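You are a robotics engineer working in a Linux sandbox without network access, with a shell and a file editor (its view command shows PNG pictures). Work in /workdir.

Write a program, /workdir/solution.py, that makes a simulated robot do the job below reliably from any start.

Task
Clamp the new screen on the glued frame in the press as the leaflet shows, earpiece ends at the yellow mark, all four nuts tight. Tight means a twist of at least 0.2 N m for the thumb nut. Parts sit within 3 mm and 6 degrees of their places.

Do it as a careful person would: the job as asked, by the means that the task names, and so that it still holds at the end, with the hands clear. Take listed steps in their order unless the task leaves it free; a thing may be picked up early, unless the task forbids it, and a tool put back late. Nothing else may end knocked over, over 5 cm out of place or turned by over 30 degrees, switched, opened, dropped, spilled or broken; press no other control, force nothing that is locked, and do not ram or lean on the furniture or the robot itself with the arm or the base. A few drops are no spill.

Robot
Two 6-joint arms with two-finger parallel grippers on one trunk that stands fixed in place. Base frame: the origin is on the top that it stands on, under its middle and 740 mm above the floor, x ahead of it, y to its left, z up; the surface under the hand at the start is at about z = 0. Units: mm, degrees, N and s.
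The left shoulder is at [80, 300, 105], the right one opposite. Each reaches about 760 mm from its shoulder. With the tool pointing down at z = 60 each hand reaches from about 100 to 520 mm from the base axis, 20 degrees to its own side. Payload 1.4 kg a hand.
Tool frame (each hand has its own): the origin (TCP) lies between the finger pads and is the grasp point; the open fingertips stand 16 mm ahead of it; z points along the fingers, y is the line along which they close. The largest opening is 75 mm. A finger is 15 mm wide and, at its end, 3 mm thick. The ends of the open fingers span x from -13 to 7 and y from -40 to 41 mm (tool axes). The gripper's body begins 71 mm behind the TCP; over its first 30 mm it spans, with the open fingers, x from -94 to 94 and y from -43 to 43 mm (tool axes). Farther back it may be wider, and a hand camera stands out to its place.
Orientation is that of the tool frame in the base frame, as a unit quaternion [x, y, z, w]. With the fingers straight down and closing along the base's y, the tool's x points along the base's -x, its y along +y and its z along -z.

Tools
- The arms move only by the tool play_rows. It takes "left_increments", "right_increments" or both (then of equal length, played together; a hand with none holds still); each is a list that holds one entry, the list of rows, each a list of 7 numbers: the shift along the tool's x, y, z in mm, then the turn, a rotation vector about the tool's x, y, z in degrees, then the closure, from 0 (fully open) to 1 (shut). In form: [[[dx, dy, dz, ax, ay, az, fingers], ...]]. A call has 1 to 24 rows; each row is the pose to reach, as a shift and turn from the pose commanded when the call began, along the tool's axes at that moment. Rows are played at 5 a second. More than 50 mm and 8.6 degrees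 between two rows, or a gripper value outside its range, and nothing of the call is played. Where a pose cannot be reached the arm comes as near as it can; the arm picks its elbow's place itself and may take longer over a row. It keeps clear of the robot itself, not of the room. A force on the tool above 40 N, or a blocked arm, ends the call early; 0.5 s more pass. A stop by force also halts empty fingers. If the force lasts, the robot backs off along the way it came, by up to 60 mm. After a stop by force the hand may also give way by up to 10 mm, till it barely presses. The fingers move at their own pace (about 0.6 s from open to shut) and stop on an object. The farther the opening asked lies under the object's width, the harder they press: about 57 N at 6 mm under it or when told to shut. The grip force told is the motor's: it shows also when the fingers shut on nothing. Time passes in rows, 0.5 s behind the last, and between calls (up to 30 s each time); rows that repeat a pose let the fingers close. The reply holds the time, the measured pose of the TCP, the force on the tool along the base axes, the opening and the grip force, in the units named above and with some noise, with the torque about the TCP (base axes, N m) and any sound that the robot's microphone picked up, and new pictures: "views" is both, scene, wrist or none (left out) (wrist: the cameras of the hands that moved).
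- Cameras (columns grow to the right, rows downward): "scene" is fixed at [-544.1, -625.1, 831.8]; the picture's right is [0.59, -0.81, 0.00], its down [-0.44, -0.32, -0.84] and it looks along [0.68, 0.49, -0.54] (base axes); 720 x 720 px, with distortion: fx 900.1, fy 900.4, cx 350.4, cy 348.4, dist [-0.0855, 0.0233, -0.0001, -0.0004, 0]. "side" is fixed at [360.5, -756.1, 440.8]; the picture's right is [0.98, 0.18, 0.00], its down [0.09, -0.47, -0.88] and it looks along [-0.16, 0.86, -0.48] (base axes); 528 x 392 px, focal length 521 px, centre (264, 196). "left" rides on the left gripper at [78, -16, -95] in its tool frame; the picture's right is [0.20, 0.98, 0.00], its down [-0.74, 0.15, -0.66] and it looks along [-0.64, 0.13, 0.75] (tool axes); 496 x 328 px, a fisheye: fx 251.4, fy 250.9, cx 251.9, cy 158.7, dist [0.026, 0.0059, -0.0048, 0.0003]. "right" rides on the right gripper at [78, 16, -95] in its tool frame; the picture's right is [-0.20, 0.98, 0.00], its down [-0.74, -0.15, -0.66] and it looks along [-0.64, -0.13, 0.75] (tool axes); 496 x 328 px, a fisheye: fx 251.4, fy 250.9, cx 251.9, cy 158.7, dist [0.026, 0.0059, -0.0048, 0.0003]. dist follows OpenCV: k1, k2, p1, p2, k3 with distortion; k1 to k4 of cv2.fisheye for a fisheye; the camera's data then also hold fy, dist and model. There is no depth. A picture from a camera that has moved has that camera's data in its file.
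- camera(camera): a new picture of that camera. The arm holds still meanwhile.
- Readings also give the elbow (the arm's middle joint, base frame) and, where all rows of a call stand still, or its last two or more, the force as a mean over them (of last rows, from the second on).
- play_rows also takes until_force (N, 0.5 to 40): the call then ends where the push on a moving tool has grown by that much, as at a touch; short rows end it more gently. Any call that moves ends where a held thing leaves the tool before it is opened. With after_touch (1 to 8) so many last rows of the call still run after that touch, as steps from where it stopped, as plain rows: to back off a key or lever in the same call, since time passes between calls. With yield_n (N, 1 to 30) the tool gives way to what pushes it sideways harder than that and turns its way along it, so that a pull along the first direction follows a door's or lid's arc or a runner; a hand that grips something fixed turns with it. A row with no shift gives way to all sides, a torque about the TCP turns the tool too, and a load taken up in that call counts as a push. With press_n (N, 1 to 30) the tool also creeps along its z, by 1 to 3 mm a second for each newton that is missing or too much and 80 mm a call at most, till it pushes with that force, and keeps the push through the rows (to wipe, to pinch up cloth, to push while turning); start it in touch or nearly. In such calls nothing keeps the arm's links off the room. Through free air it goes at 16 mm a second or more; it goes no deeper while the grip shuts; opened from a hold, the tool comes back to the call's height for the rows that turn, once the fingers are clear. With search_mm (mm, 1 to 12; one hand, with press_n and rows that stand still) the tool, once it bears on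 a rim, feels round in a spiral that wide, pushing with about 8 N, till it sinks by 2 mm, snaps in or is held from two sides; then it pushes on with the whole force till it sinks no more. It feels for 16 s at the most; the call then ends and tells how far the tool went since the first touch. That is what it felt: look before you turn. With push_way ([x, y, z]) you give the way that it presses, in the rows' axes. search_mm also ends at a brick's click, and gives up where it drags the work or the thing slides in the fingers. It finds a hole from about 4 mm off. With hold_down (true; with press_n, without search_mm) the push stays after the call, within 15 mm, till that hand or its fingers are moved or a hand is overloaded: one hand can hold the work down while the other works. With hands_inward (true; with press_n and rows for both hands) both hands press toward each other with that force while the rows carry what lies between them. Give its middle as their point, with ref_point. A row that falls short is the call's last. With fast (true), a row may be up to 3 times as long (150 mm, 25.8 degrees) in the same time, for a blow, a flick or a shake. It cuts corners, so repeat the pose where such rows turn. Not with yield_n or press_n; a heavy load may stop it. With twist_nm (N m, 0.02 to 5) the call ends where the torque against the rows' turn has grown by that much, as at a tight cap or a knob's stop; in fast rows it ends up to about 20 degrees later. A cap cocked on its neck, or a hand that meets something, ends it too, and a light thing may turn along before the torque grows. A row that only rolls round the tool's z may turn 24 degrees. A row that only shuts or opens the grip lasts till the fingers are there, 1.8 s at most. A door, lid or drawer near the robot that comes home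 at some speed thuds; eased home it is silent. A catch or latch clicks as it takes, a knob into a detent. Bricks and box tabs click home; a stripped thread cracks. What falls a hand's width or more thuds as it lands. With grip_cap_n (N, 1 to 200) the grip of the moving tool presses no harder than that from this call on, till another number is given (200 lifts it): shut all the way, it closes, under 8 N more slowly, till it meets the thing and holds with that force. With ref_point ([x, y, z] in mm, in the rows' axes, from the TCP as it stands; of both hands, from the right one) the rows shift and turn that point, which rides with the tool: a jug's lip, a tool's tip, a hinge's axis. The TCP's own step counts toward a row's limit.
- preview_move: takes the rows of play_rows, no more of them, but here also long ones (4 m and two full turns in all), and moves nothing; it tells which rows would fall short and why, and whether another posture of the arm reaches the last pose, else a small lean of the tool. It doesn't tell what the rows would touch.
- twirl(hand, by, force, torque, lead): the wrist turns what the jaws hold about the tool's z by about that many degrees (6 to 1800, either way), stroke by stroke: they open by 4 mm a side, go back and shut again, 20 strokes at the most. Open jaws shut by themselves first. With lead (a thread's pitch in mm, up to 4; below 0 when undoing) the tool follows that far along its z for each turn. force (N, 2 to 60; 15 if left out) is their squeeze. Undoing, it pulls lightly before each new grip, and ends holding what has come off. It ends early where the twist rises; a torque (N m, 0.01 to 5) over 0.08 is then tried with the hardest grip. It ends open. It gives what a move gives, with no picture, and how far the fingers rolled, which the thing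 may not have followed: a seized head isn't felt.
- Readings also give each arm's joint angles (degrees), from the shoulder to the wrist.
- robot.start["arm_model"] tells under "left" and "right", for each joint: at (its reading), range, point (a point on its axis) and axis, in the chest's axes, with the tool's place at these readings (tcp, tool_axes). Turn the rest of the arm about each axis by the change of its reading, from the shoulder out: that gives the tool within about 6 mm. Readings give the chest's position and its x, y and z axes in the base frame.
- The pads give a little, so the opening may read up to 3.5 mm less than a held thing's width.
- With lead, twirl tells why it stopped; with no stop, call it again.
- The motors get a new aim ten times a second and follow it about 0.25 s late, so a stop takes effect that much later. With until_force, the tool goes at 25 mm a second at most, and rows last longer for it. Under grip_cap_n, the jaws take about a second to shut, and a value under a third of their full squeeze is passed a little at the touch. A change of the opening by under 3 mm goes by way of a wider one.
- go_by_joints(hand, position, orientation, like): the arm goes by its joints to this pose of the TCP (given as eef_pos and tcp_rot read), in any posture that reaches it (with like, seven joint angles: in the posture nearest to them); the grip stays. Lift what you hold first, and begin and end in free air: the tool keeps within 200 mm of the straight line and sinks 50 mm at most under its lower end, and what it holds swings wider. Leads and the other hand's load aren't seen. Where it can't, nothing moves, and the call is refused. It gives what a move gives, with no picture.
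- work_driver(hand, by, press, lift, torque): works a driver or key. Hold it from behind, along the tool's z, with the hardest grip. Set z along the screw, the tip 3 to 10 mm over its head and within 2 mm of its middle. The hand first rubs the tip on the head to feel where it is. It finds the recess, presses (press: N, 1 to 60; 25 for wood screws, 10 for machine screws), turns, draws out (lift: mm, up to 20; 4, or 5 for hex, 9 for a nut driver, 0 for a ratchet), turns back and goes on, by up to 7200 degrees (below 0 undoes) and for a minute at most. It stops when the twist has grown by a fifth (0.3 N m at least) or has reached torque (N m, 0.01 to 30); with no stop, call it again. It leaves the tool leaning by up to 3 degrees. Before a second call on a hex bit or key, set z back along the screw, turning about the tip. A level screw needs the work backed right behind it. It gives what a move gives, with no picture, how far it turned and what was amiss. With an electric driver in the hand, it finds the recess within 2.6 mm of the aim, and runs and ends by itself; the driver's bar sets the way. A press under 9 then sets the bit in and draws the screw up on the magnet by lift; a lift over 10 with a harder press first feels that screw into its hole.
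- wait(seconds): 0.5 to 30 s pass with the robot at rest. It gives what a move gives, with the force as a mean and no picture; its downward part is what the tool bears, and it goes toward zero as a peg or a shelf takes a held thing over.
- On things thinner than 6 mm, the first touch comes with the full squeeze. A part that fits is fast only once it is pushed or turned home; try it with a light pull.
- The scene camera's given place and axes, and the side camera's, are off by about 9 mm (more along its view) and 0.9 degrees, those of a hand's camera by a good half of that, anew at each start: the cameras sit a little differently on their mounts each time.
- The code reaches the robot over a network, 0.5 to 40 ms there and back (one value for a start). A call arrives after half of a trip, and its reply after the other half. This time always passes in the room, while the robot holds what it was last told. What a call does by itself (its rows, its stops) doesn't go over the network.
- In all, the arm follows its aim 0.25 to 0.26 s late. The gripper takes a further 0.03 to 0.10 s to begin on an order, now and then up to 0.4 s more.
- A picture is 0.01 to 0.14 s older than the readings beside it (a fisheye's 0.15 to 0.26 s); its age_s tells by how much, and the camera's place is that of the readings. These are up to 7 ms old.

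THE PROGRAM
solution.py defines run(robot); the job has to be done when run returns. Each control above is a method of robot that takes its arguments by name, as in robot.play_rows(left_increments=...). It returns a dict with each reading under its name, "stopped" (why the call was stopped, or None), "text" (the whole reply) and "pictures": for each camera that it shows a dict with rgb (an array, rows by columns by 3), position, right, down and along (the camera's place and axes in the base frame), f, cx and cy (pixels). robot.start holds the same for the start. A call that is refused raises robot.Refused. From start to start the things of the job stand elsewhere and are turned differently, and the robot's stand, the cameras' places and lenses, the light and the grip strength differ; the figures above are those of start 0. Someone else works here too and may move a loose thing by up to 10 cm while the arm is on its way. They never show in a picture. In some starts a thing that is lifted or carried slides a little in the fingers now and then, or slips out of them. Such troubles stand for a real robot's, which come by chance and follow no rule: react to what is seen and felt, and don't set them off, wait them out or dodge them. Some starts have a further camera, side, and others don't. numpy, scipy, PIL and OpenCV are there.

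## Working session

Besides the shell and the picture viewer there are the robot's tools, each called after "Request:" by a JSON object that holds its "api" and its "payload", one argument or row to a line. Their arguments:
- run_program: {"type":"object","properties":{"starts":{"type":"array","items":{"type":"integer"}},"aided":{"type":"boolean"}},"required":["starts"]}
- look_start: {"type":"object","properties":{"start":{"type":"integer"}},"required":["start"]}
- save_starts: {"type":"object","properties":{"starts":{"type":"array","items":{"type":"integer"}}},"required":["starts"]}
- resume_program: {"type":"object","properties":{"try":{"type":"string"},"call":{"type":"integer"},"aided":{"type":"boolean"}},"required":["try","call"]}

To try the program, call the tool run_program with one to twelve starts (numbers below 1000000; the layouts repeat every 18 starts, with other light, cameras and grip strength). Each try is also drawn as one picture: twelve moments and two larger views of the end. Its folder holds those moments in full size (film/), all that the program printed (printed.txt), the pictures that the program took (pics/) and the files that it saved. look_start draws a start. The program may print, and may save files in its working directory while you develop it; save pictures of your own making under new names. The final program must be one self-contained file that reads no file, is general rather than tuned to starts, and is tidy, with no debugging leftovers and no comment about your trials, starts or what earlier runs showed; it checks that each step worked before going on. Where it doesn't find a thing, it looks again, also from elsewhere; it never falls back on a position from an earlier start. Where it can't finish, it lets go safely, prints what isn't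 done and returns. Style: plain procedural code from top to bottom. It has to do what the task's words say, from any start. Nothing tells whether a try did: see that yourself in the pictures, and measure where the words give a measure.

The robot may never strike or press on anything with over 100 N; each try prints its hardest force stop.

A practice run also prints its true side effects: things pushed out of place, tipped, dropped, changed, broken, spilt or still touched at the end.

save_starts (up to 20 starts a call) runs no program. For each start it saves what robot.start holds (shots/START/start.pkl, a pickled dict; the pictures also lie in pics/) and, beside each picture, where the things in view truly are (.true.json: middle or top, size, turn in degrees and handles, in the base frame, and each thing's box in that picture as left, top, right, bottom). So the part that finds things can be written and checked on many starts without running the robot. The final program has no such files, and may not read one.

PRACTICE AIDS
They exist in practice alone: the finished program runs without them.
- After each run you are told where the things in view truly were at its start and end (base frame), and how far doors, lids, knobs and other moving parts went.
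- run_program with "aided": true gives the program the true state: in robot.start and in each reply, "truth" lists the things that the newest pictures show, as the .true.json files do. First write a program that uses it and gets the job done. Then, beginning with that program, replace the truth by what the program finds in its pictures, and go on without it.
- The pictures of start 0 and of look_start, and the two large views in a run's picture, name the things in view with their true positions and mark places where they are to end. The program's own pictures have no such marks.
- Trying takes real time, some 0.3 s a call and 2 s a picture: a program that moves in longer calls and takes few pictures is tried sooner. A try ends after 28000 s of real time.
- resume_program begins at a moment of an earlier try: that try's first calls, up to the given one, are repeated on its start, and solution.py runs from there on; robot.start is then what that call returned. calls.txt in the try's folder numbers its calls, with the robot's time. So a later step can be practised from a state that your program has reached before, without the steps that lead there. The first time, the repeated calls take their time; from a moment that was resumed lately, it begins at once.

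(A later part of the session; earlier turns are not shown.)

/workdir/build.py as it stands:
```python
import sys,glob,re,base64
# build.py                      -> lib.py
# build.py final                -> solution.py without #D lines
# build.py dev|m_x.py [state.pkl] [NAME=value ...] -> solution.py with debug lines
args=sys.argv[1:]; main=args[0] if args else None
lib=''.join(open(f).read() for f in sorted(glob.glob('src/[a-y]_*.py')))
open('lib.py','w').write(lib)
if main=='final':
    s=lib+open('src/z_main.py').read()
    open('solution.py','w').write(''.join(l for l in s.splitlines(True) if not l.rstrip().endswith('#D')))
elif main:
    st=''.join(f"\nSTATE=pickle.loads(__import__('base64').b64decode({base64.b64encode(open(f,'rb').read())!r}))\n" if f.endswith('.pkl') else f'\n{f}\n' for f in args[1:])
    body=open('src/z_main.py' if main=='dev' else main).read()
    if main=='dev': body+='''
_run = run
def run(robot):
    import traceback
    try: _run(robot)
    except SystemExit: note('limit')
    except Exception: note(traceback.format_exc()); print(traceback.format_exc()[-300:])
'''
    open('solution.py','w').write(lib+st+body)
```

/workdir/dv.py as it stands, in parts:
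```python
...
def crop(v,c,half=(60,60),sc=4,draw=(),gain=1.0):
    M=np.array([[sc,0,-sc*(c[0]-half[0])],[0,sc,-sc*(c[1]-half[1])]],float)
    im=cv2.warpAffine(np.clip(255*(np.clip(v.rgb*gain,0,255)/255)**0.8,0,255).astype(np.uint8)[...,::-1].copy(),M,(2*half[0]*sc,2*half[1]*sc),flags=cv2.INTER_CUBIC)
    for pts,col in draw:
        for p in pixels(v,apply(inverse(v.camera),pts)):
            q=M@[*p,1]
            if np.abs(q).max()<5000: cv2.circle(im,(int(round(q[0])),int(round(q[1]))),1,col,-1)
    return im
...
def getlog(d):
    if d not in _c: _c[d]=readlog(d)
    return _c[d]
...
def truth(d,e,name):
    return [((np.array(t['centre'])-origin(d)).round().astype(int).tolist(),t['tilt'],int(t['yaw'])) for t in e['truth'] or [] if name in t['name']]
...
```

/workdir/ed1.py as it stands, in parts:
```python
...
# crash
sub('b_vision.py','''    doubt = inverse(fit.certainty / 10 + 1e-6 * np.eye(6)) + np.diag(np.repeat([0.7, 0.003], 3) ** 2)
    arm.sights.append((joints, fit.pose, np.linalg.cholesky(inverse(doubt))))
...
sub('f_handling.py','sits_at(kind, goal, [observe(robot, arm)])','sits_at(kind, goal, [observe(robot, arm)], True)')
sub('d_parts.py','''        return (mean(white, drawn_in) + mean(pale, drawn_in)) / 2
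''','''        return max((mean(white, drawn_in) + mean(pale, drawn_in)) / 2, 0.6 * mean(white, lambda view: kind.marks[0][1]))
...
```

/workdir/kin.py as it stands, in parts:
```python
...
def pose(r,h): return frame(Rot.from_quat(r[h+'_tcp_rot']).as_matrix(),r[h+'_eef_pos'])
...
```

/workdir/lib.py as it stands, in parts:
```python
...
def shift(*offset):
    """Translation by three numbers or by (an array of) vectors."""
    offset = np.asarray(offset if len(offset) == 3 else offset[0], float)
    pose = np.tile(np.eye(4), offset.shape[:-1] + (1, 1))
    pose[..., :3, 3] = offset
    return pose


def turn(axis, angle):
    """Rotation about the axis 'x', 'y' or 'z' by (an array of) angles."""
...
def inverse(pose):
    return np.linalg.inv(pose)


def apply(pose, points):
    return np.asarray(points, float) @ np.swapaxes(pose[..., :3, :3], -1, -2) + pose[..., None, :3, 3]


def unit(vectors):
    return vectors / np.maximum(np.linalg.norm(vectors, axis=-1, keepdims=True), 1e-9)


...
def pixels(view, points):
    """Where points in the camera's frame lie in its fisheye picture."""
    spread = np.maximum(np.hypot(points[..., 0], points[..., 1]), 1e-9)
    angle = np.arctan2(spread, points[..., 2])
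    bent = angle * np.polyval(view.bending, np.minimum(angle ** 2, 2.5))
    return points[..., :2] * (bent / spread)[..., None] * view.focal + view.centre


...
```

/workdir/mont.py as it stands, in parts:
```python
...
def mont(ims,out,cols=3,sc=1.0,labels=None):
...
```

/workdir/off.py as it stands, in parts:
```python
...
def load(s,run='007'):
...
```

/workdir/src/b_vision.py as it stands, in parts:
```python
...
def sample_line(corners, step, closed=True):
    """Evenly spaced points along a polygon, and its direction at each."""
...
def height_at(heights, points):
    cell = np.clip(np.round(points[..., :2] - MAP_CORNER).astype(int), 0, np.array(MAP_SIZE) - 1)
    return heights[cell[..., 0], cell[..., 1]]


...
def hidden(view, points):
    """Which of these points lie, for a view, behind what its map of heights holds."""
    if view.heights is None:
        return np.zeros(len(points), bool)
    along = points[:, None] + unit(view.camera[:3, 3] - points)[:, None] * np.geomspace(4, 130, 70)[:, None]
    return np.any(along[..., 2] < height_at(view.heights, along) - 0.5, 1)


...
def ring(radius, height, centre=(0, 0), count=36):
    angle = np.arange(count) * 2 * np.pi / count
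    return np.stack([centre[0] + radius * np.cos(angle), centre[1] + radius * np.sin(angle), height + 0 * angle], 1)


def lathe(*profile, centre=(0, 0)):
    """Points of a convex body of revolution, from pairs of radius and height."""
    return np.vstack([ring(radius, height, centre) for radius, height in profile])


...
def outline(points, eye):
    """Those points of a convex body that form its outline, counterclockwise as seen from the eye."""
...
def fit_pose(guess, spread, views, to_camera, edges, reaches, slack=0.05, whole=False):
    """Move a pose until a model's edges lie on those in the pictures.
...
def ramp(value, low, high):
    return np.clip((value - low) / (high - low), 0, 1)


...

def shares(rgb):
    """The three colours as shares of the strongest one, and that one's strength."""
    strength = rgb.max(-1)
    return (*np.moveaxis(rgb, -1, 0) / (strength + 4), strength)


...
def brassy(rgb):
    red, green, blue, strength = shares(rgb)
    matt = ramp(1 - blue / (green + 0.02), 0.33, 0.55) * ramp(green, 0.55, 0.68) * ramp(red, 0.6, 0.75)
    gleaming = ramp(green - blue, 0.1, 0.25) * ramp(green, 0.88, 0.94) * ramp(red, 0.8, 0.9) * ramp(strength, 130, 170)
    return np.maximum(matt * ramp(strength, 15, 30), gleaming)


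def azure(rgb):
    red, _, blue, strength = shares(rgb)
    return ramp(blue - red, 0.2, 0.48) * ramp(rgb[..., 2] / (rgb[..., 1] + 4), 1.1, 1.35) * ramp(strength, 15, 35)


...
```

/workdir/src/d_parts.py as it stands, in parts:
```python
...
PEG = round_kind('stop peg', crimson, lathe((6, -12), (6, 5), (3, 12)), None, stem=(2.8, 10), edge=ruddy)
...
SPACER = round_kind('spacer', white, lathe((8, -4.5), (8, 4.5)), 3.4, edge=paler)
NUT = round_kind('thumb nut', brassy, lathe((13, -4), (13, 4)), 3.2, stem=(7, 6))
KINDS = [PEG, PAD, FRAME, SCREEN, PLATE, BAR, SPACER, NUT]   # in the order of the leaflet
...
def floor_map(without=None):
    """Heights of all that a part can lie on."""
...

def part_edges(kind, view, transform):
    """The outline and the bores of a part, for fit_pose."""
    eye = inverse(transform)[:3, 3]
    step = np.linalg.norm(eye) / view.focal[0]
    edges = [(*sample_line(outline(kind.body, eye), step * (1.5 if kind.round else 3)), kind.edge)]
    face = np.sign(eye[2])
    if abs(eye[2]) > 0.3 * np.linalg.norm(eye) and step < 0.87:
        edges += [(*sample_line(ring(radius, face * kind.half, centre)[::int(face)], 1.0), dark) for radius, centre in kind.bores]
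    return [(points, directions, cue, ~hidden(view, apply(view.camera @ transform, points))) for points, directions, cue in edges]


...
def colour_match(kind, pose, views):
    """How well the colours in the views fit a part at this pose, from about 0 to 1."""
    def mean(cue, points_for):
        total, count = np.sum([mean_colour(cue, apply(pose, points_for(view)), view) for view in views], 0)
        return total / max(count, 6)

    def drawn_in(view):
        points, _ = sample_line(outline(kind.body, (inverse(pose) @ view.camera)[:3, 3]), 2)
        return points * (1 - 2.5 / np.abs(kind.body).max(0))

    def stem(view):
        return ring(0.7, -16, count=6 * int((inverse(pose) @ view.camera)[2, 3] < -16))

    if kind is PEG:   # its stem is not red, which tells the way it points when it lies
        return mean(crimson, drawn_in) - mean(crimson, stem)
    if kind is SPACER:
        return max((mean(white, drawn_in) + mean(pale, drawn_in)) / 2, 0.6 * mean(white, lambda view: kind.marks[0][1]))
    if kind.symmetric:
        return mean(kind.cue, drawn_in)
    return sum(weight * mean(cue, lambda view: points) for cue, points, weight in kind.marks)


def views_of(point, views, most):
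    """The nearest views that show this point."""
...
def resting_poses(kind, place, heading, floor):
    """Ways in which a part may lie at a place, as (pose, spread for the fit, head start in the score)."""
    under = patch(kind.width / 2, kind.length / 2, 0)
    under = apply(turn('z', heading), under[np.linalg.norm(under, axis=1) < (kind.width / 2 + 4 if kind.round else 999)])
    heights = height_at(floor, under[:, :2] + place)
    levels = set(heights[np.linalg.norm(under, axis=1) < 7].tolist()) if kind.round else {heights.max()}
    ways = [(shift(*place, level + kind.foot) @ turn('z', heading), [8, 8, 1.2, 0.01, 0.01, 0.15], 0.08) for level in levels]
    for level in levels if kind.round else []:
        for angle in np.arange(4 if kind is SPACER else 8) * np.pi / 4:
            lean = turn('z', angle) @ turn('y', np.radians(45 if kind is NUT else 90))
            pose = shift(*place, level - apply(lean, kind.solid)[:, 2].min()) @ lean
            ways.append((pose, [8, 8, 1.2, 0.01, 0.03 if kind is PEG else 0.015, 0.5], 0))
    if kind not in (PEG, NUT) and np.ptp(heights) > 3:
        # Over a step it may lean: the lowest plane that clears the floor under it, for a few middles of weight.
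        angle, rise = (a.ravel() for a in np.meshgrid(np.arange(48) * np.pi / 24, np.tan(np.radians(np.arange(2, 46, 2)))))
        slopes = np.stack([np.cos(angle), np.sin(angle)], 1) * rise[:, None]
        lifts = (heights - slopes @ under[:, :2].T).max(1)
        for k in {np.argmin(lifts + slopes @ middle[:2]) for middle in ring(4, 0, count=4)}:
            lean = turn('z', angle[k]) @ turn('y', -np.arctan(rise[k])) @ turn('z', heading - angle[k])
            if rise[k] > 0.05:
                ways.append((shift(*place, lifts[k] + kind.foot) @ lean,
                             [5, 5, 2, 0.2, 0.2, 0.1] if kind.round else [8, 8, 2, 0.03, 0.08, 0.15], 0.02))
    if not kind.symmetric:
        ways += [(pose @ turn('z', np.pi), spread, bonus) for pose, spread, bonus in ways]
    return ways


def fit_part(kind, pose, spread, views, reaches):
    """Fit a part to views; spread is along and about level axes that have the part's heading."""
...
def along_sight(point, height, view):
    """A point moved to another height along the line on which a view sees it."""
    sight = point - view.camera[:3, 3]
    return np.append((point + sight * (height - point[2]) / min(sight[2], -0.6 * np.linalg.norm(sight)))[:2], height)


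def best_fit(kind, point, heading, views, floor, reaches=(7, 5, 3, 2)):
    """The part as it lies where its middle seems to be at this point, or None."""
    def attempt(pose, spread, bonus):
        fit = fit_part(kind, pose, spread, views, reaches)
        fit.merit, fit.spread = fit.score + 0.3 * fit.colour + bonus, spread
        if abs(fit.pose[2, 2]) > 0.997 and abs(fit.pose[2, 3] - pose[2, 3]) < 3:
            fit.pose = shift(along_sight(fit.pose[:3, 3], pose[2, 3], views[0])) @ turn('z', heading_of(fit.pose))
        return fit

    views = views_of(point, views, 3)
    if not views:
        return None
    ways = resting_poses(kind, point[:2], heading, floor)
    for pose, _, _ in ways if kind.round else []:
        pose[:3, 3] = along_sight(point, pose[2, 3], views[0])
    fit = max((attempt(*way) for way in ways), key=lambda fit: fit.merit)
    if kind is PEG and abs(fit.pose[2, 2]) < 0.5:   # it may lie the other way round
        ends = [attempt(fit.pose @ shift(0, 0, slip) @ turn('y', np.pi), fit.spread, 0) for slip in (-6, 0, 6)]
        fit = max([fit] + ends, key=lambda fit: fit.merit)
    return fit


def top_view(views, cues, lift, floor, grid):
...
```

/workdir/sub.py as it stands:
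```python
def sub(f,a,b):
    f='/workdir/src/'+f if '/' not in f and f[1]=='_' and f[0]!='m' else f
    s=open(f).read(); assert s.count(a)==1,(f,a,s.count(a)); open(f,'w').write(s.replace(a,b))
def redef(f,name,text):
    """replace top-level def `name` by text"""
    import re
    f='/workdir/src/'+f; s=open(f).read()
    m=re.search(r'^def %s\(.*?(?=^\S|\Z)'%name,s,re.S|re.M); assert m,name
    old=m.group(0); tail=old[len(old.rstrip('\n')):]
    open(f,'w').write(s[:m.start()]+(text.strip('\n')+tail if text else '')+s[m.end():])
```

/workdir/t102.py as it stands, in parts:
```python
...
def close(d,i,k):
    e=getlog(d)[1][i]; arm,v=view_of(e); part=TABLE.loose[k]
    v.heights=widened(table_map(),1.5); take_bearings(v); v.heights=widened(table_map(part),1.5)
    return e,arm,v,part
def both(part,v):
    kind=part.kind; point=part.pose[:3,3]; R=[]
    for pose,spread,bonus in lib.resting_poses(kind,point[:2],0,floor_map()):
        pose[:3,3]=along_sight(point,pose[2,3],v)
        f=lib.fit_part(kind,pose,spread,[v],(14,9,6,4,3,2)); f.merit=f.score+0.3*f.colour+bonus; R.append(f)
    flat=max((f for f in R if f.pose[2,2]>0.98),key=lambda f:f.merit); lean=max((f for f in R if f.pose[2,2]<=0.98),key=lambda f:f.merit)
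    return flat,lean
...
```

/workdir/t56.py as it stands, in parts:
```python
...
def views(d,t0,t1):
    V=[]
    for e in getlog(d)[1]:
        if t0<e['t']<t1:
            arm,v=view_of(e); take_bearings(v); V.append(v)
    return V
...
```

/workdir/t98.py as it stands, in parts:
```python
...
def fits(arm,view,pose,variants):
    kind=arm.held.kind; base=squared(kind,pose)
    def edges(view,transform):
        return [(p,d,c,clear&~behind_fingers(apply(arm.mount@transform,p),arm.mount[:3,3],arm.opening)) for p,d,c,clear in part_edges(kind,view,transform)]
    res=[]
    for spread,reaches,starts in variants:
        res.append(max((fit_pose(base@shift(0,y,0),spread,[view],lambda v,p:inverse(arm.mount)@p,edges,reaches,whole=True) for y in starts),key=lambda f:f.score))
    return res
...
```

```bash
cd /workdir && cp -r src old/src_ctx10 && cat sub.py && cat > e1.py <<'E'
from sub import *
sub('b_vision.py','''def azure(rgb):''','''def burnished(rgb):
    """Brass also where it mirrors something green."""
    _, green, blue, strength = shares(rgb)
    return np.maximum(brassy(rgb), ramp(1 - blue / (green + 0.02), 0.33, 0.55) * ramp(green, 0.55, 0.68) * ramp(strength, 15, 30))


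def azure(rgb):''')
sub('b_vision.py','''def shares(rgb):''','''def any_change(profiles):
    """A cue that falls all along each profile, so that any edge counts."""
    return 0 * profiles[..., 0] - np.arange(profiles.shape[1])


def shares(rgb):''')
sub('d_parts.py',"3.2, stem=(7, 6))","3.2, stem=(7, 6), edge=burnished)")
redef('d_parts.py','part_edges','''def nut_edges(eye, step):
    """The outline of a nut's wheel and stem, and the bore and near rim of its top, which tell the way it leans."""
    edges, pieces = [], ((13, -4, 4), (7, -10, -4))
    for (radius, bottom, top), (other_radius, low, high) in (pieces, pieces[::-1]):
        points, directions = sample_line(outline(lathe((radius, bottom), (radius, top)), eye), 1.5 * step)
        x, y, z = np.moveaxis(points[:, None] + unit(eye - points)[:, None] * np.arange(-26, 27)[:, None], -1, 0)
        bare = ~np.any((np.hypot(x, y) < other_radius + 1) & (z > low - 1) & (z < high + 1), 1)
        edges.append((points[bare], directions[bare], burnished))
    if step < 0.87 and eye[2] > 0.25 * np.linalg.norm(eye):
        points, directions = sample_line(ring(12.7, 4), 1.5 * step)
        near = unit(points) @ unit(eye * [1, 1, 0]) > 2.5 * step / 8 * np.linalg.norm(eye) / np.hypot(*eye[:2])
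        edges += [(points[near], directions[near], any_change), (*sample_line(ring(3.2, 4), 0.7), any_change)]
    return [edge for edge in edges if len(edge[0])]


def part_edges(kind, view, transform):
    """The outline and the bores of a part, for fit_pose."""
    eye = inverse(transform)[:3, 3]
    step = np.linalg.norm(eye) / view.focal[0]
    if kind is NUT:
        edges = nut_edges(eye, step)
    else:
        edges, face = [(*sample_line(outline(kind.body, eye), step * (1.5 if kind.round else 3)), kind.edge)], np.sign(eye[2])
        if abs(eye[2]) > 0.3 * np.linalg.norm(eye) and step < 0.87:
            edges += [(*sample_line(ring(radius, face * kind.half, centre)[::int(face)], 1.0), dark) for radius, centre in kind.bores]
    return [(points, directions, cue, ~hidden(view, apply(view.camera @ transform, points))) for points, directions, cue in edges]
''')
sub('d_parts.py','''    if kind.symmetric:
        return mean(kind.cue, drawn_in)''','''    if kind.symmetric:
        return mean(kind.edge, drawn_in)''')
E
python e1.py && python build.py && time OMP_NUM_THREADS=1 python t102.py v/n1.pkl
```

```text
def sub(f,a,b):
    f='/workdir/src/'+f if '/' not in f and f[1]=='_' and f[0]!='m' else f
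    s=open(f).read(); assert s.count(a)==1,(f,a,s.count(a)); open(f,'w').write(s.replace(a,b))
def redef(f,name,text):
    """replace top-level def `name` by text"""
    import re
    f='/workdir/src/'+f; s=open(f).read()
    m=re.search(r'^def %s\(.*?(?=^\S|\Z)'%name,s,re.S|re.M); assert m,name
    old=m.group(0); tail=old[len(old.rstrip('\n')):]
    open(f,'w').write(s[:m.start()]+(text.strip('\n')+tail if text else '')+s[m.end():])
margin [-0.44 -0.43 -0.42 -0.41 -0.36 -0.36 -0.34 -0.34 -0.32 -0.3  -0.27 -0.26 -0.24 -0.23 -0.23 -0.22 -0.18 -0.16 -0.09 -0.09 -0.03 -0.03 -0.01  0.03  0.04  0.06  0.07  0.07  0.07  0.09  0.1   0.16  0.16
  0.17  0.17  0.17  0.18  0.2   0.22  0.23  0.24  0.27  0.28  0.29  0.29  0.29  0.29  0.29  0.3   0.3   0.31  0.31  0.31  0.31  0.32  0.32  0.32  0.32  0.32  0.32  0.33  0.33  0.33  0.33  0.33  0.34
  0.34  0.34  0.34  0.34  0.34  0.34  0.34  0.35  0.35  0.35  0.35  0.35  0.36  0.36  0.36  0.36  0.36  0.36  0.37  0.37  0.37  0.37  0.37  0.38  0.39  0.4   0.41  0.41  0.42  0.42  0.42  0.42  0.42
  0.43  0.43  0.44  0.44  0.44  0.45  0.45  0.46  0.46  0.46  0.46  0.46  0.47  0.47  0.48  0.48  0.48  0.49  0.49  0.49  0.49  0.5   0.5   0.5   0.5   0.5   0.5   0.51  0.51  0.52  0.52  0.54  0.54
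  0.54  0.54  0.54  0.54  0.54  0.55  0.55  0.56  0.57  0.57]
best score [0.02 0.25 0.25 0.36 0.39 0.41 0.41 0.42 0.44 0.45 0.48 0.51 0.56 0.57 0.58 0.59 0.6  0.61 0.63 0.64 0.65 0.66 0.66 0.67 0.69 0.7  0.7  0.7  0.71 0.71 0.71 0.71 0.71 0.72 0.72 0.72 0.72 0.72 0.73
 0.73 0.74 0.74 0.75 0.75 0.75 0.75 0.76 0.77 0.77 0.77 0.77 0.77 0.77 0.77 0.77 0.78 0.78 0.78 0.79 0.79 0.79 0.79 0.8  0.8  0.8  0.81 0.81 0.81 0.81 0.81 0.81 0.81 0.82 0.82 0.82 0.82 0.82 0.82
 0.82 0.82 0.82 0.83 0.83 0.83 0.83 0.83 0.83 0.83 0.83 0.84 0.84 0.84 0.84 0.84 0.84 0.84 0.84 0.84 0.84 0.85 0.85 0.85 0.85 0.85 0.85 0.85 0.85 0.85 0.85 0.85 0.85 0.85 0.86 0.86 0.86 0.86 0.86
 0.86 0.86 0.86 0.86 0.86 0.86 0.87 0.87 0.87 0.87 0.87 0.88 0.88 0.88 0.88 0.88 0.89 0.89 0.89 0.9  0.9  0.9  0.91 0.91 0.97]
best colour [0.   0.22 0.7  0.73 0.75 0.75 0.76 0.78 0.78 0.79 0.79 0.79 0.8  0.8  0.8  0.8  0.8  0.8  0.81 0.81 0.81 0.82 0.82 0.82 0.83 0.83 0.83 0.84 0.84 0.85 0.85 0.85 0.86 0.86 0.86 0.86 0.86 0.86 0.87
 0.87 0.88 0.89 0.89 0.89 0.9  0.9  0.9  0.9  0.91 0.91 0.91 0.91 0.92 0.92 0.92 0.92 0.93 0.93 0.93 0.93 0.94 0.94 0.94 0.94 0.94 0.95 0.95 0.95 0.96 0.96 0.97 0.97 0.97 0.97 0.98 0.98 0.98 0.98
 0.98 0.98 0.99 0.99 0.99 0.99 0.99 0.99 0.99 0.99 0.99 0.99 0.99 0.99 1.   1.   1.   1.   1.   1.   1.   1.   1.   1.   1.   1.   1.   1.   1.   1.   1.   1.   1.   1.   1.   1.   1.   1.   1.
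 1.   1.   1.   1.   1.   1.   1.   1.   1.   1.   1.   1.   1.   1.   1.   1.   1.   1.   1.   1.   1.   1.   1.   1.   1.  ]
real	0m39.791s
user	0m39.068s
sys	0m0.679s
```

```bash
cd /workdir && cat > t103.py <<'E'
from t102 import *
res=pickle.load(open(sys.argv[1],'rb')); ims=[];lab=[]
for d,i,k,pz,fs,fc,fm,ls,lc,lm,fp,lp in res:
    if abs(fm-lm)<0.13 or max(fs,ls)<0.56:
        e,arm,v,part=close(d,i,k); pose=fp if fm>lm else lp
        pts=np.vstack([apply(pose,x[0])[::2] for x in part_edges(NUT,v,inverse(v.camera)@pose)])
        ims.append(crop(v,pixels(v,apply(inverse(v.camera),[pose[:3,3]]))[0],(32,28),3,[(pts,(0,0,255) if fm>lm else (255,255,0))])); lab.append(f"{d[1:3]}_{d[9:]} {e['t']:.0f} {fs:.2f} {ls:.2f}")
mont(ims,'v/a.png',6,1,lab)
E
OMP_NUM_THREADS=1 python t103.py v/n1.pkl
```

```text
(no output)
```

View /workdir/v/a.png

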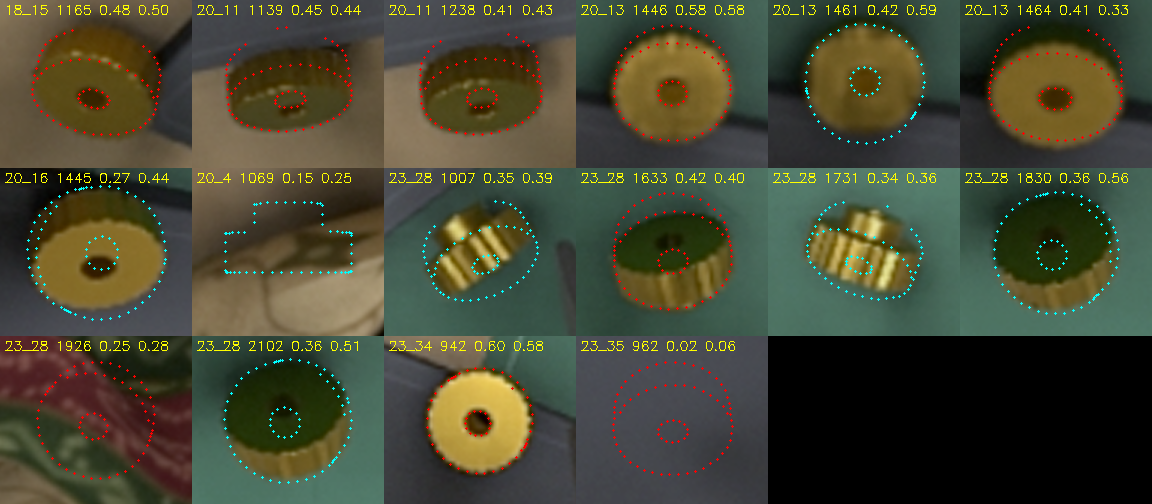

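```bash
cd /workdir && cat > e2.py <<'E'
from sub import *
redef('d_parts.py','nut_edges','''def nut_edges(eye, step):
    """The outline of a nut's wheel and stem, and the near rim and bore of the face in view, which tell the way it leans."""
    def bare(points, radius, bottom, top):
        x, y, z = np.moveaxis(points[:, None] + unit(eye - points)[:, None] * np.arange(-26, 27)[:, None], -1, 0)
        return ~np.any((np.hypot(x, y) < radius + 1) & (z > bottom - 1) & (z < top + 1), 1)

    edges, pieces, way = [], ((13, -4, 4), (7, -10, -4)), unit(eye)
    for (radius, bottom, top), other in (pieces, pieces[::-1]):
        points, directions = sample_line(outline(lathe((radius, bottom), (radius, top)), eye), 1.5 * step)
        edges.append((points, directions, burnished, bare(points, *other)))
    if step < 0.87 and abs(way[2]) > 0.25:
        points, directions = sample_line(ring(12.7, 4 * np.sign(way[2])), 1.5 * step)
        edges.append((points, directions, any_change, points[:, :2] @ way[:2] > 4 * step))
        points, directions = sample_line(ring(3.2, 4 if way[2] > 0 else -10), 0.7)
        edges.append((points, directions, any_change, np.ones(len(points), bool)))
    return [(points[shown], directions[shown], cue) for points, directions, cue, shown in edges if shown.any()]
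''')
sub('d_parts.py','''    for level in levels if kind.round else []:
        for angle in np.arange(4 if kind is SPACER else 8) * np.pi / 4:
            lean = turn('z', angle) @ turn('y', np.radians(45 if kind is NUT else 90))
            pose = shift(*place, level - apply(lean, kind.solid)[:, 2].min()) @ lean
            ways.append((pose, [8, 8, 1.2, 0.01, 0.03 if kind is PEG else 0.015, 0.5], 0))
    if kind not in (PEG, NUT) and np.ptp(heights) > 3:
''','''    at_step, toppled = np.ptp(heights) > 3, list(product(range(0, 180 if kind is SPACER else 360, 45), [90]))
    if kind is NUT:
        toppled += [(0, 180)] + [(angle, 45) for angle, _ in toppled] + [(0, 0)] * bool(at_step)
    for level, (angle, lean) in product(levels if kind.round else [], toppled):
        attitude = turn('z', np.radians(angle)) @ turn('y', np.radians(lean))
        spread = [8, 8, 3, 0.15, 0.15, 0.5] if kind is NUT and at_step else [8, 8, 1.2, 0.01, 0.03 if kind is PEG else 0.015, 0.5]
        ways.append((shift(*place, level - apply(attitude, kind.solid)[:, 2].min()) @ attitude, spread, 0))
    if kind not in (PEG, NUT) and at_step:
''')
E
python e2.py && python build.py && sed -i 's/if f.pose\[2,2\]>0.98/if f.bonus>0/; s/if f.pose\[2,2\]<=0.98/if f.bonus==0/; s/f.merit=f.score/f.bonus=bonus; f.merit=f.score/' t102.py && time OMP_NUM_THREADS=1 python t102.py v/n2.pkl | tail -8; sed -i 's/if abs(fm-lm)<0.13 or max(fs,ls)<0.56/if fm<lm or max(fs,ls)<0.6/; s/{fs:.2f} {ls:.2f}/{fs:.2f} {ls:.2f} {np.degrees(np.arccos(lp[2,2])):.0f}/' t103.py; OMP_NUM_THREADS=1 python t103.py v/n2.pkl
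```

```text
best score [0.02 0.25 0.25 0.51 0.59 0.64 0.66 0.67 0.69 0.69 0.7  0.7  0.71 0.71 0.71 0.71 0.72 0.72 0.72 0.73 0.73 0.74 0.74 0.74 0.75 0.75 0.75 0.75 0.77 0.77 0.77 0.77 0.77 0.77 0.77 0.78 0.78 0.78 0.78
 0.78 0.78 0.78 0.78 0.79 0.79 0.79 0.79 0.79 0.79 0.8  0.8  0.81 0.81 0.81 0.81 0.81 0.81 0.81 0.81 0.81 0.81 0.82 0.82 0.82 0.82 0.82 0.82 0.82 0.82 0.82 0.83 0.83 0.83 0.83 0.83 0.83 0.83 0.83
 0.83 0.83 0.83 0.83 0.83 0.84 0.84 0.84 0.84 0.84 0.84 0.84 0.84 0.84 0.84 0.84 0.84 0.85 0.85 0.85 0.85 0.85 0.85 0.85 0.85 0.85 0.85 0.85 0.85 0.85 0.85 0.86 0.86 0.86 0.86 0.86 0.86 0.86 0.86
 0.86 0.86 0.87 0.87 0.87 0.87 0.87 0.87 0.87 0.88 0.88 0.88 0.88 0.88 0.89 0.89 0.89 0.9  0.9  0.9  0.91 0.91 0.92 0.95 0.97]
best colour [0.   0.23 0.73 0.75 0.75 0.75 0.78 0.78 0.79 0.8  0.8  0.8  0.8  0.8  0.8  0.8  0.81 0.81 0.81 0.81 0.82 0.82 0.83 0.84 0.84 0.84 0.85 0.85 0.85 0.86 0.86 0.86 0.86 0.87 0.88 0.88 0.89 0.89 0.89
 0.89 0.89 0.9  0.9  0.9  0.9  0.91 0.91 0.91 0.91 0.92 0.93 0.93 0.93 0.93 0.94 0.94 0.94 0.94 0.94 0.94 0.94 0.94 0.95 0.95 0.95 0.95 0.96 0.96 0.96 0.97 0.97 0.97 0.98 0.98 0.98 0.98 0.98 0.98
 0.98 0.99 0.99 0.99 0.99 0.99 0.99 0.99 0.99 0.99 0.99 0.99 0.99 1.   1.   1.   1.   1.   1.   1.   1.   1.   1.   1.   1.   1.   1.   1.   1.   1.   1.   1.   1.   1.   1.   1.   1.   1.   1.
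 1.   1.   1.   1.   1.   1.   1.   1.   1.   1.   1.   1.   1.   1.   1.   1.   1.   1.   1.   1.   1.   1.   1.   1.   1.  ]
real	1m7.776s
user	1m7.032s
sys	0m0.676s
```

View /workdir/v/a.png

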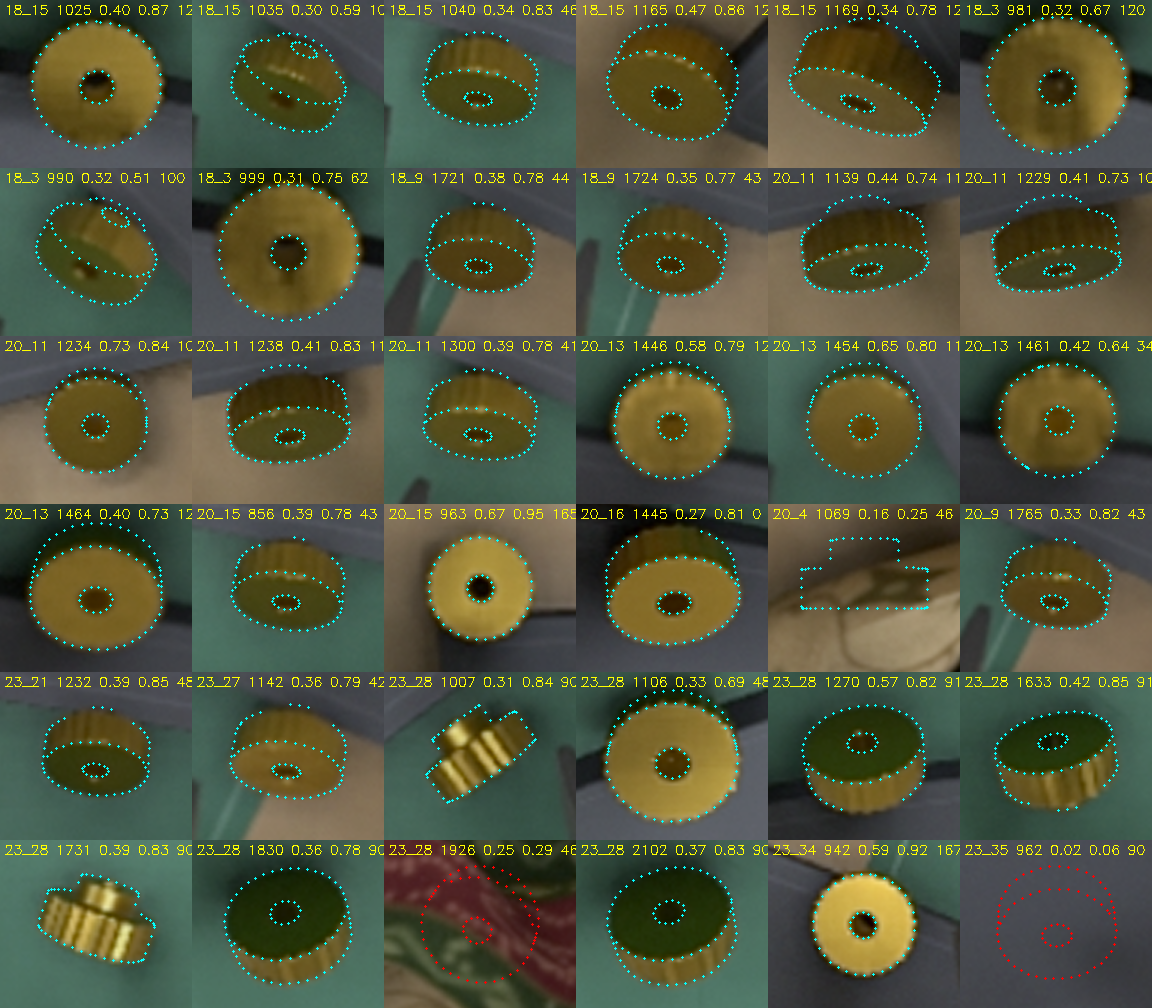

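```bash
cd /workdir && cat > e3.py <<'E'
from sub import *
sub('d_parts.py','''        points, directions = sample_line(ring(3.2, 4 if way[2] > 0 else -10), 0.7)
        edges.append((points, directions, any_change, np.ones(len(points), bool)))
''','''        for radius, height in [(3.2, 4)] if way[2] > 0 else [(3.2, -10), (7, -10)]:
            points, directions = sample_line(ring(radius, height), 0.7)
            edges.append((points, directions, any_change, np.ones(len(points), bool)))
''')
E
python e3.py && python build.py && cat > t104.py <<'E'
from t102 import *
for d,i,k,name in out:
    if name!='thumb nut': continue
    t=getlog(d)[1][i]['t']
    if (d,round(t)) in [('018_start15',1035),('018_start3',990),('018_start3',981),('020_start15',963),('023_start34',942),('018_start15',1025)]:
        e,arm,v,part=close(d,i,k); point=part.pose[:3,3]; R=[]
        for pose,spread,bonus in lib.resting_poses(NUT,point[:2],0,floor_map()):
            pose[:3,3]=along_sight(point,pose[2,3],v)
            f=lib.fit_part(NUT,pose,spread,[v],(14,9,6,4,3,2)); g=lib.fit_part(NUT,f.pose,spread,[v],(9,6,4,3,2))
            R.append((round(f.score,2),round(g.score,2),round(np.degrees(np.arccos(pose[2,2]))),round(np.degrees(np.arccos(f.pose[2,2]))),round(np.degrees(np.arctan2(f.pose[1,2],f.pose[0,2]))),(f.pose[:3,3]).round().astype(int).tolist()))
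        print(d,t,point.round(),round(np.degrees(np.arccos(part.pose[2,2]))),len(R)); [print('   ',*r) for r in sorted(R)[::-1][:4]]
E
OMP_NUM_THREADS=1 python t104.py
```

```text
018_start15 1025.4 [-145.  -78.   12.] 45 19
    0.84 0.81 90 56 -176 [-140, -78, 9]
    0.8 0.83 0 43 -177 [-139, -78, 8]
    0.8 0.81 90 59 175 [-139, -78, 9]
    0.8 0.81 45 50 -177 [-139, -78, 8]
018_start15 1034.7 [-141.  -78.   10.] 45 19
    0.55 0.39 90 101 -165 [-145, -79, 10]
    0.5 0.5 90 76 19 [-144, -78, 12]
    0.47 0.41 0 11 21 [-146, -79, 9]
    0.46 0.39 45 27 64 [-146, -79, 11]
018_start3 980.7 [-145. -137.   12.] 45 19
    0.66 0.66 90 59 -166 [-138, -136, 9]
    0.65 0.63 90 65 -171 [-137, -136, 9]
    0.65 0.61 0 46 -179 [-141, -137, 10]
    0.63 0.62 45 53 -177 [-139, -137, 9]
018_start3 989.5 [-140. -137.   10.] 45 38
    0.43 0.54 90 82 25 [-143, -136, 12]
    0.43 0.42 90 97 -163 [-144, -137, 11]
    0.43 0.42 45 28 159 [-141, -135, 12]
    0.43 0.41 45 30 158 [-140, -134, 17]
020_start15 962.8 [-145. -366.   10.] 0 19
    0.94 0.95 45 20 159 [-141, -368, 6]
    0.94 0.95 45 19 -179 [-141, -368, 6]
    0.94 0.95 45 18 155 [-141, -368, 6]
    0.94 0.95 45 18 -176 [-141, -368, 6]
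023_start34 942.5 [-130. -293.   19.] 45 19
    0.84 0.88 45 18 133 [-128, -294, 11]
    0.84 0.88 45 17 124 [-128, -294, 11]
    0.83 0.89 45 18 -178 [-128, -294, 11]
    0.83 0.89 45 16 -165 [-128, -294, 11]
```

```bash
cd /workdir && cat > e4.py <<'E'
from sub import *
redef('b_vision.py','any_change','''def any_change(profiles):
    """A cue that falls in the middle of each profile, so that any edge near there counts."""
    return 0 * profiles[..., 0] - np.clip(np.arange(profiles.shape[1]) - profiles.shape[1] // 2, -3, 3)
''')
sub('d_parts.py','''def best_fit(kind''','''def grounded(nut, floor, view):
    """The pose of a nut, moved along the line of sight till it just touches the floor."""
    points = apply(nut, np.vstack([NUT.solid, lathe((13, 0), (10, -4), (7, -7), (3.5, -10))]))
    rises = [(height_at(floor, points + doubt) - points[:, 2]).max() for doubt in ring(2, 0, count=4)]
    return shift(along_sight(nut[:3, 3], nut[2, 3] + np.clip(0, min(rises), max(rises)), view) - nut[:3, 3]) @ nut


def best_fit(kind''')
sub('d_parts.py','''        fit = max([fit] + ends, key=lambda fit: fit.merit)
''','''        fit = max([fit] + ends, key=lambda fit: fit.merit)
    if kind is NUT:
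        fit.pose = grounded(fit.pose, floor, views[0])
''')
E
python e4.py && python build.py && OMP_NUM_THREADS=1 python t104.py; cat > t105.py <<'E'
from t102 import *
lib_g=lib.grounded; ims=[];lab=[]; last={}
def g(p,f,v): last['p']=p; return lib_g(p,f,v)
lib.grounded=g; S=[]
for d,i,k,name in out:
    if name!='thumb nut': continue
    e,arm,v,part=close(d,i,k)
    f=lib.best_fit(NUT,part.pose[:3,3],0,[v],floor_map(),(14,9,6,4,3,2))
    if not f: continue
    lean=np.degrees(np.arccos(np.clip(f.pose[2,2],-1,1))); S.append((f.score,lean))
    if lean>1 or f.score<0.6:
        print(d,round(e['t']),f'{f.score:.2f} lean {lean:.0f} az {np.degrees(np.arctan2(f.pose[1,2],f.pose[0,2])):.0f}',f.pose[:3,3].round(1),f"dz {f.pose[2,3]-last['p'][2,3]:.1f} bias {f.bias:.2f} view {np.degrees(np.arccos(unit((inverse(f.pose)@v.camera)[:3,3])[2])):.0f}",truth(d,e,'nut'))
E
OMP_NUM_THREADS=1 python t105.py
```

```text
018_start15 1025.4 [-145.  -78.   12.] 45 19
    0.81 0.82 45 49 -177 [-140, -78, 9]
    0.78 0.81 45 52 178 [-139, -78, 9]
    0.77 0.81 45 51 -170 [-140, -77, 9]
    0.61 0.79 45 44 -148 [-140, -78, 9]
018_start15 1034.7 [-141.  -78.   10.] 45 19
    0.55 0.56 90 101 -166 [-145, -78, 10]
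    0.55 0.56 45 67 19 [-145, -78, 10]
    0.55 0.53 45 67 20 [-145, -78, 10]
    0.45 0.4 0 13 44 [-146, -79, 9]
018_start3 980.7 [-145. -137.   12.] 45 19
    0.66 0.66 90 65 178 [-137, -136, 9]
    0.62 0.62 45 55 -168 [-138, -136, 9]
    0.56 0.64 45 55 -162 [-138, -136, 9]
    0.52 0.53 90 91 -146 [-141, -137, 11]
018_start3 989.5 [-140. -137.   10.] 45 38
    0.74 0.73 45 47 -179 [-144, -136, 13]
    0.73 0.75 45 47 -179 [-144, -135, 15]
    0.48 0.47 45 72 26 [-144, -135, 14]
    0.47 0.46 45 71 27 [-144, -137, 10]
020_start15 962.8 [-145. -366.   10.] 0 19
    0.94 0.95 45 19 -179 [-141, -368, 6]
    0.94 0.95 45 18 -178 [-141, -368, 6]
    0.94 0.95 0 10 167 [-141, -368, 6]
    0.93 0.95 45 20 170 [-141, -368, 6]
023_start34 942.5 [-130. -293.   19.] 45 19
    0.84 0.88 45 18 132 [-128, -294, 11]
    0.83 0.89 45 18 -174 [-128, -294, 11]
    0.78 0.74 45 41 175 [-127, -294, 12]
    0.76 0.88 45 38 150 [-127, -294, 13]
018_start15 1025 0.81 lean 49 az -177 [-149.8  -78.5   15.9] dz 7.3 bias 0.16 view 7 []
018_start15 1035 0.55 lean 101 az -166 [-144.3  -77.5   13.5] dz 3.3 bias 0.05 view 117 []
018_start15 1040 0.83 lean 46 az -179 [-144.9  -77.8   13.1] dz 0.0 bias -0.08 view 61 []
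018_start15 1165 0.86 lean 12 az 177 [-145.9 -367.6   11.5] dz 0.0 bias -0.10 view 48 []
018_start15 1169 0.79 lean 11 az 176 [-137.2 -359.8   16.6] dz 5.8 bias -0.12 view 68 []
018_start3 981 0.66 lean 65 az 178 [-151.1 -139.    18.6] dz 9.8 bias 0.15 view 11 []
018_start3 990 0.74 lean 47 az -179 [-144.2 -136.3   12.6] dz 0.0 bias -0.06 view 63 []
018_start3 999 0.69 lean 53 az -175 [-151.8 -138.5   17.9] dz 9.0 bias 0.25 view 10 []
018_start9 1721 0.78 lean 43 az 179 [-146.  -296.6   12.1] dz 0.5 bias -0.10 view 58 []
018_start9 1724 0.76 lean 43 az 178 [-146.1 -296.9   12.1] dz 0.9 bias -0.13 view 54 []
020_start11 1139 0.73 lean 11 az -90 [ -69.6 -388.1   12.1] dz 0.0 bias -0.22 view 67 []
020_start11 1229 0.72 lean 10 az -91 [ -70.  -389.8   11.1] dz 0.0 bias -0.22 view 69 []
020_start11 1234 0.84 lean 10 az -103 [ -69.3 -385.    16.9] dz 9.2 bias -0.06 view 20 []
020_start11 1238 0.83 lean 11 az -94 [ -69.9 -389.2   11.5] dz 0.0 bias -0.18 view 61 []
020_start11 1300 0.78 lean 41 az -179 [-145.5 -209.6   12.7] dz 0.0 bias -0.10 view 62 []
020_start13 1446 0.77 lean 12 az -170 [-147.1 -111.6   11.2] dz 3.7 bias 0.17 view 19 []
020_start13 1454 0.80 lean 11 az 160 [-146.3 -111.3   11.2] dz 3.9 bias -0.12 view 23 []
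020_start13 1461 0.70 lean 36 az 172 [-148.3 -111.7   15.6] dz 11.3 bias -0.13 view 9 []
020_start13 1464 0.73 lean 12 az 179 [-147.7 -111.7   11.2] dz 0.7 bias -0.04 view 36 []
020_start15 856 0.79 lean 43 az 178 [-144.6  -79.    12.1] dz 0.6 bias -0.23 view 57 []
020_start15 963 0.94 lean 18 az -178 [-143.3 -367.2   16.3] dz 10.2 bias 0.01 view 5 []
020_start16 1445 0.49 lean 94 az -157 [-134.5 -295.1   21.2] dz 4.0 bias -0.10 view 47 []
020_start4 1069 0.25 lean 46 az 78 [ 89.1 490.7  12.1] dz 0.8 bias -0.44 view 89 []
020_start9 1765 0.82 lean 43 az 179 [-145.2 -296.8   12.1] dz 0.1 bias -0.25 view 58 []
023_start21 1232 0.85 lean 48 az -179 [-144.6 -137.3   12.4] dz 0.3 bias -0.09 view 58 []
023_start27 1142 0.78 lean 42 az -179 [-145.3 -296.8   12.1] dz 0.2 bias -0.22 view 59 []
023_start28 1007 0.84 lean 90 az 180 [-151.  -200.3   13. ] dz 0.3 bias -0.13 view 94 []
023_start28 1106 0.69 lean 48 az 177 [-151.2 -144.6   17.4] dz 8.3 bias 0.20 view 22 []
023_start28 1270 0.82 lean 91 az 180 [-152.  -201.2   13.1] dz 0.2 bias -0.21 view 49 []
023_start28 1633 0.85 lean 91 az -90 [-202.    -1.5   13. ] dz -0.0 bias -0.00 view 59 []
023_start28 1731 0.83 lean 90 az -91 [-202.1   -1.6   13. ] dz 0.1 bias 0.01 view 102 []
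023_start28 1830 0.79 lean 91 az -90 [-202.1   -1.7   13. ] dz -0.2 bias -0.15 view 42 []
023_start28 1926 0.31 lean 45 az 168 [ 54.2 532.6  12. ] dz -0.3 bias -0.07 view 52 []
023_start28 2102 0.83 lean 90 az -90 [-202.2   -1.9   13. ] dz -0.2 bias -0.15 view 42 []
023_start34 942 0.84 lean 18 az 132 [-130.2 -293.2   19.7] dz 8.6 bias -0.16 view 8 []
023_start34 999 0.50 lean 101 az 67 [-126.9 -287.9   21.5] dz 2.3 bias -0.32 view 50 []
023_start35 962 0.02 lean 0 az 0 [ -54.  -298.8   18. ] dz 0.0 bias 0.00 view 39 []
```

```bash
cd /workdir && cat > e5.py <<'E'
from sub import *
sub('d_parts.py','''    at_step, toppled = np.ptp(heights) > 3, list(product(range(0, 180 if kind is SPACER else 360, 45), [90]))
    if kind is NUT:
        toppled += [(0, 180)] + [(angle, 45) for angle, _ in toppled] + [(0, 0)] * bool(at_step)
    for level, (angle, lean) in product(levels if kind.round else [], toppled):
        attitude = turn('z', np.radians(angle)) @ turn('y', np.radians(lean))
        spread = [8, 8, 3, 0.15, 0.15, 0.5] if kind is NUT and at_step else [8, 8, 1.2, 0.01, 0.03 if kind is PEG else 0.015, 0.5]
        ways.append((shift(*place, level - apply(attitude, kind.solid)[:, 2].min()) @ attitude, spread, 0))
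    if kind not in (PEG, NUT) and at_step:
''','''    toppled = list(product(range(0, 180 if kind is SPACER else 360, 45), (45, 90) if kind is NUT else (90,)))
    for level, (angle, lean) in product(levels if kind.round else [], toppled + [(0, 180)] * (kind is NUT)):
        attitude = turn('z', np.radians(angle)) @ turn('y', np.radians(lean))
        pose = shift(*place, level - apply(attitude, kind.solid)[:, 2].min()) @ attitude
        ways.append((pose, [8, 8, 1.2, 0.01, 0.03 if kind is PEG else 0.015, 0.5], 0))
    if kind not in (PEG, NUT) and np.ptp(heights) > 3:
''')
sub('d_parts.py',"np.linalg.norm(under, axis=1) < 7].tolist())","np.linalg.norm(under, axis=1) < (12 if kind is NUT else 7)].tolist())")
redef('d_parts.py','grounded','''def grounded(nut, floor, view):
    """The pose of a nut, moved along the line of sight as little as makes it touch the floor."""
    rises = np.arange(-6, 8.1, 0.25)
    poses = np.array([shift(along_sight(nut[:3, 3], nut[2, 3] + rise, view) - nut[:3, 3]) @ nut for rise in rises])
    points = apply(poses, np.vstack([NUT.solid, lathe((13, 0), (10, -4), (7, -7), (3.5, -10))]))
    gaps = [(points[..., 2] - height_at(floor, points + doubt)).min(1) for doubt in ring(1.5, 0, count=4)]
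    return poses[np.argmin(np.abs(np.clip(0, np.min(gaps, 0), np.max(gaps, 0))) + 0.2 * np.abs(rises))]
''')
sub('d_parts.py','''    fit = max((attempt(*way) for way in ways), key=lambda fit: fit.merit)
''','''    fits = sorted((attempt(*way) for way in ways), key=lambda fit: -fit.merit)
    if kind is NUT and np.ptp(height_at(floor, ring(15, 0, fits[0].pose[:2, 3]))) > 3:   # on a step it may lean at any angle
        fits += [attempt(fit.pose, [3, 3, 2, 0.15, 0.15, 0.2], 0, (5, 4, 3, 2)) for fit in fits[:5]]
    fit = max(fits, key=lambda fit: fit.merit)
''')
sub('d_parts.py','def attempt(pose, spread, bonus):','def attempt(pose, spread, bonus, reaches=reaches):')
sub('d_parts.py','pieces, way = [], ((13, -4, 4),','pieces, way = [], ((RR, -4, 4),')
sub('d_parts.py','ring(12.7, 4 *','ring(RR, 4 *')
E
python e5.py && python build.py && cat > t106.py <<'E'
from t102 import *
cases=[]
for d,i,k,name in out:
    if name!='thumb nut' or d[:3]!='023': continue
    e,arm,v,part=close(d,i,k); lib.RR=12.7
    if part.pose[2,2]<0.99 or not views_of(part.pose[:3,3],[v],1): continue
    f=lib.fit_part(NUT,part.pose,[8,8,1.2,.01,.01,.1],[v],(14,9,6,4,3,2))
    if f.score>0.65: cases.append((v,f.pose,part.pose[2,3],np.degrees(np.arccos(unit((inverse(f.pose)@v.camera)[:3,3])[2]))))
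ang=np.array([c[3] for c in cases]); print(np.sort(ang).round())
for lib.RR in (12.3,12.5,12.7,13):
    F=[lib.fit_part(NUT,p,[8,8,5,.01,.01,.1],[v],(4,3,2,2)) for v,p,z,a in cases]
    A=np.array([(f.score,f.pose[2,3]-c[2],f.bias) for f,c in zip(F,cases)])
    print(lib.RR,*[A[m].mean(0) for m in (ang<25,(ang>=25)&(ang<45),ang>=45)],A[:,1].std())
E
OMP_NUM_THREADS=1 python t106.py
```

```text
[27. 29. 32. 32. 33. 33. 33. 34. 34. 35. 35. 35. 35. 35. 38. 38. 39. 39. 39. 40. 44. 45. 48. 51. 51. 52. 55. 60. 64. 64.]
12.3 [nan nan nan] [ 0.82  5.16 -0.06] [ 0.81  4.1  -0.11] 1.8467567531891704
12.5 [nan nan nan] [ 0.82  3.1  -0.04] [ 0.82  2.82 -0.1 ] 1.782729138025457
12.7 [nan nan nan] [ 0.82  1.02 -0.02] [ 0.83  1.58 -0.09] 1.8127138486328944
13 [nan nan nan] [ 0.81 -2.06  0.01] [ 0.83 -0.29 -0.07] 2.0458849857813033/workdir/t106.py:13: RuntimeWarning: Mean of empty slice.
  print(lib.RR,*[A[m].mean(0) for m in (ang<25,(ang>=25)&(ang<45),ang>=45)],A[:,1].std())
numpy/_core/_methods.py:136: RuntimeWarning: invalid value encountered in divide
  ret = um.true_divide(
```

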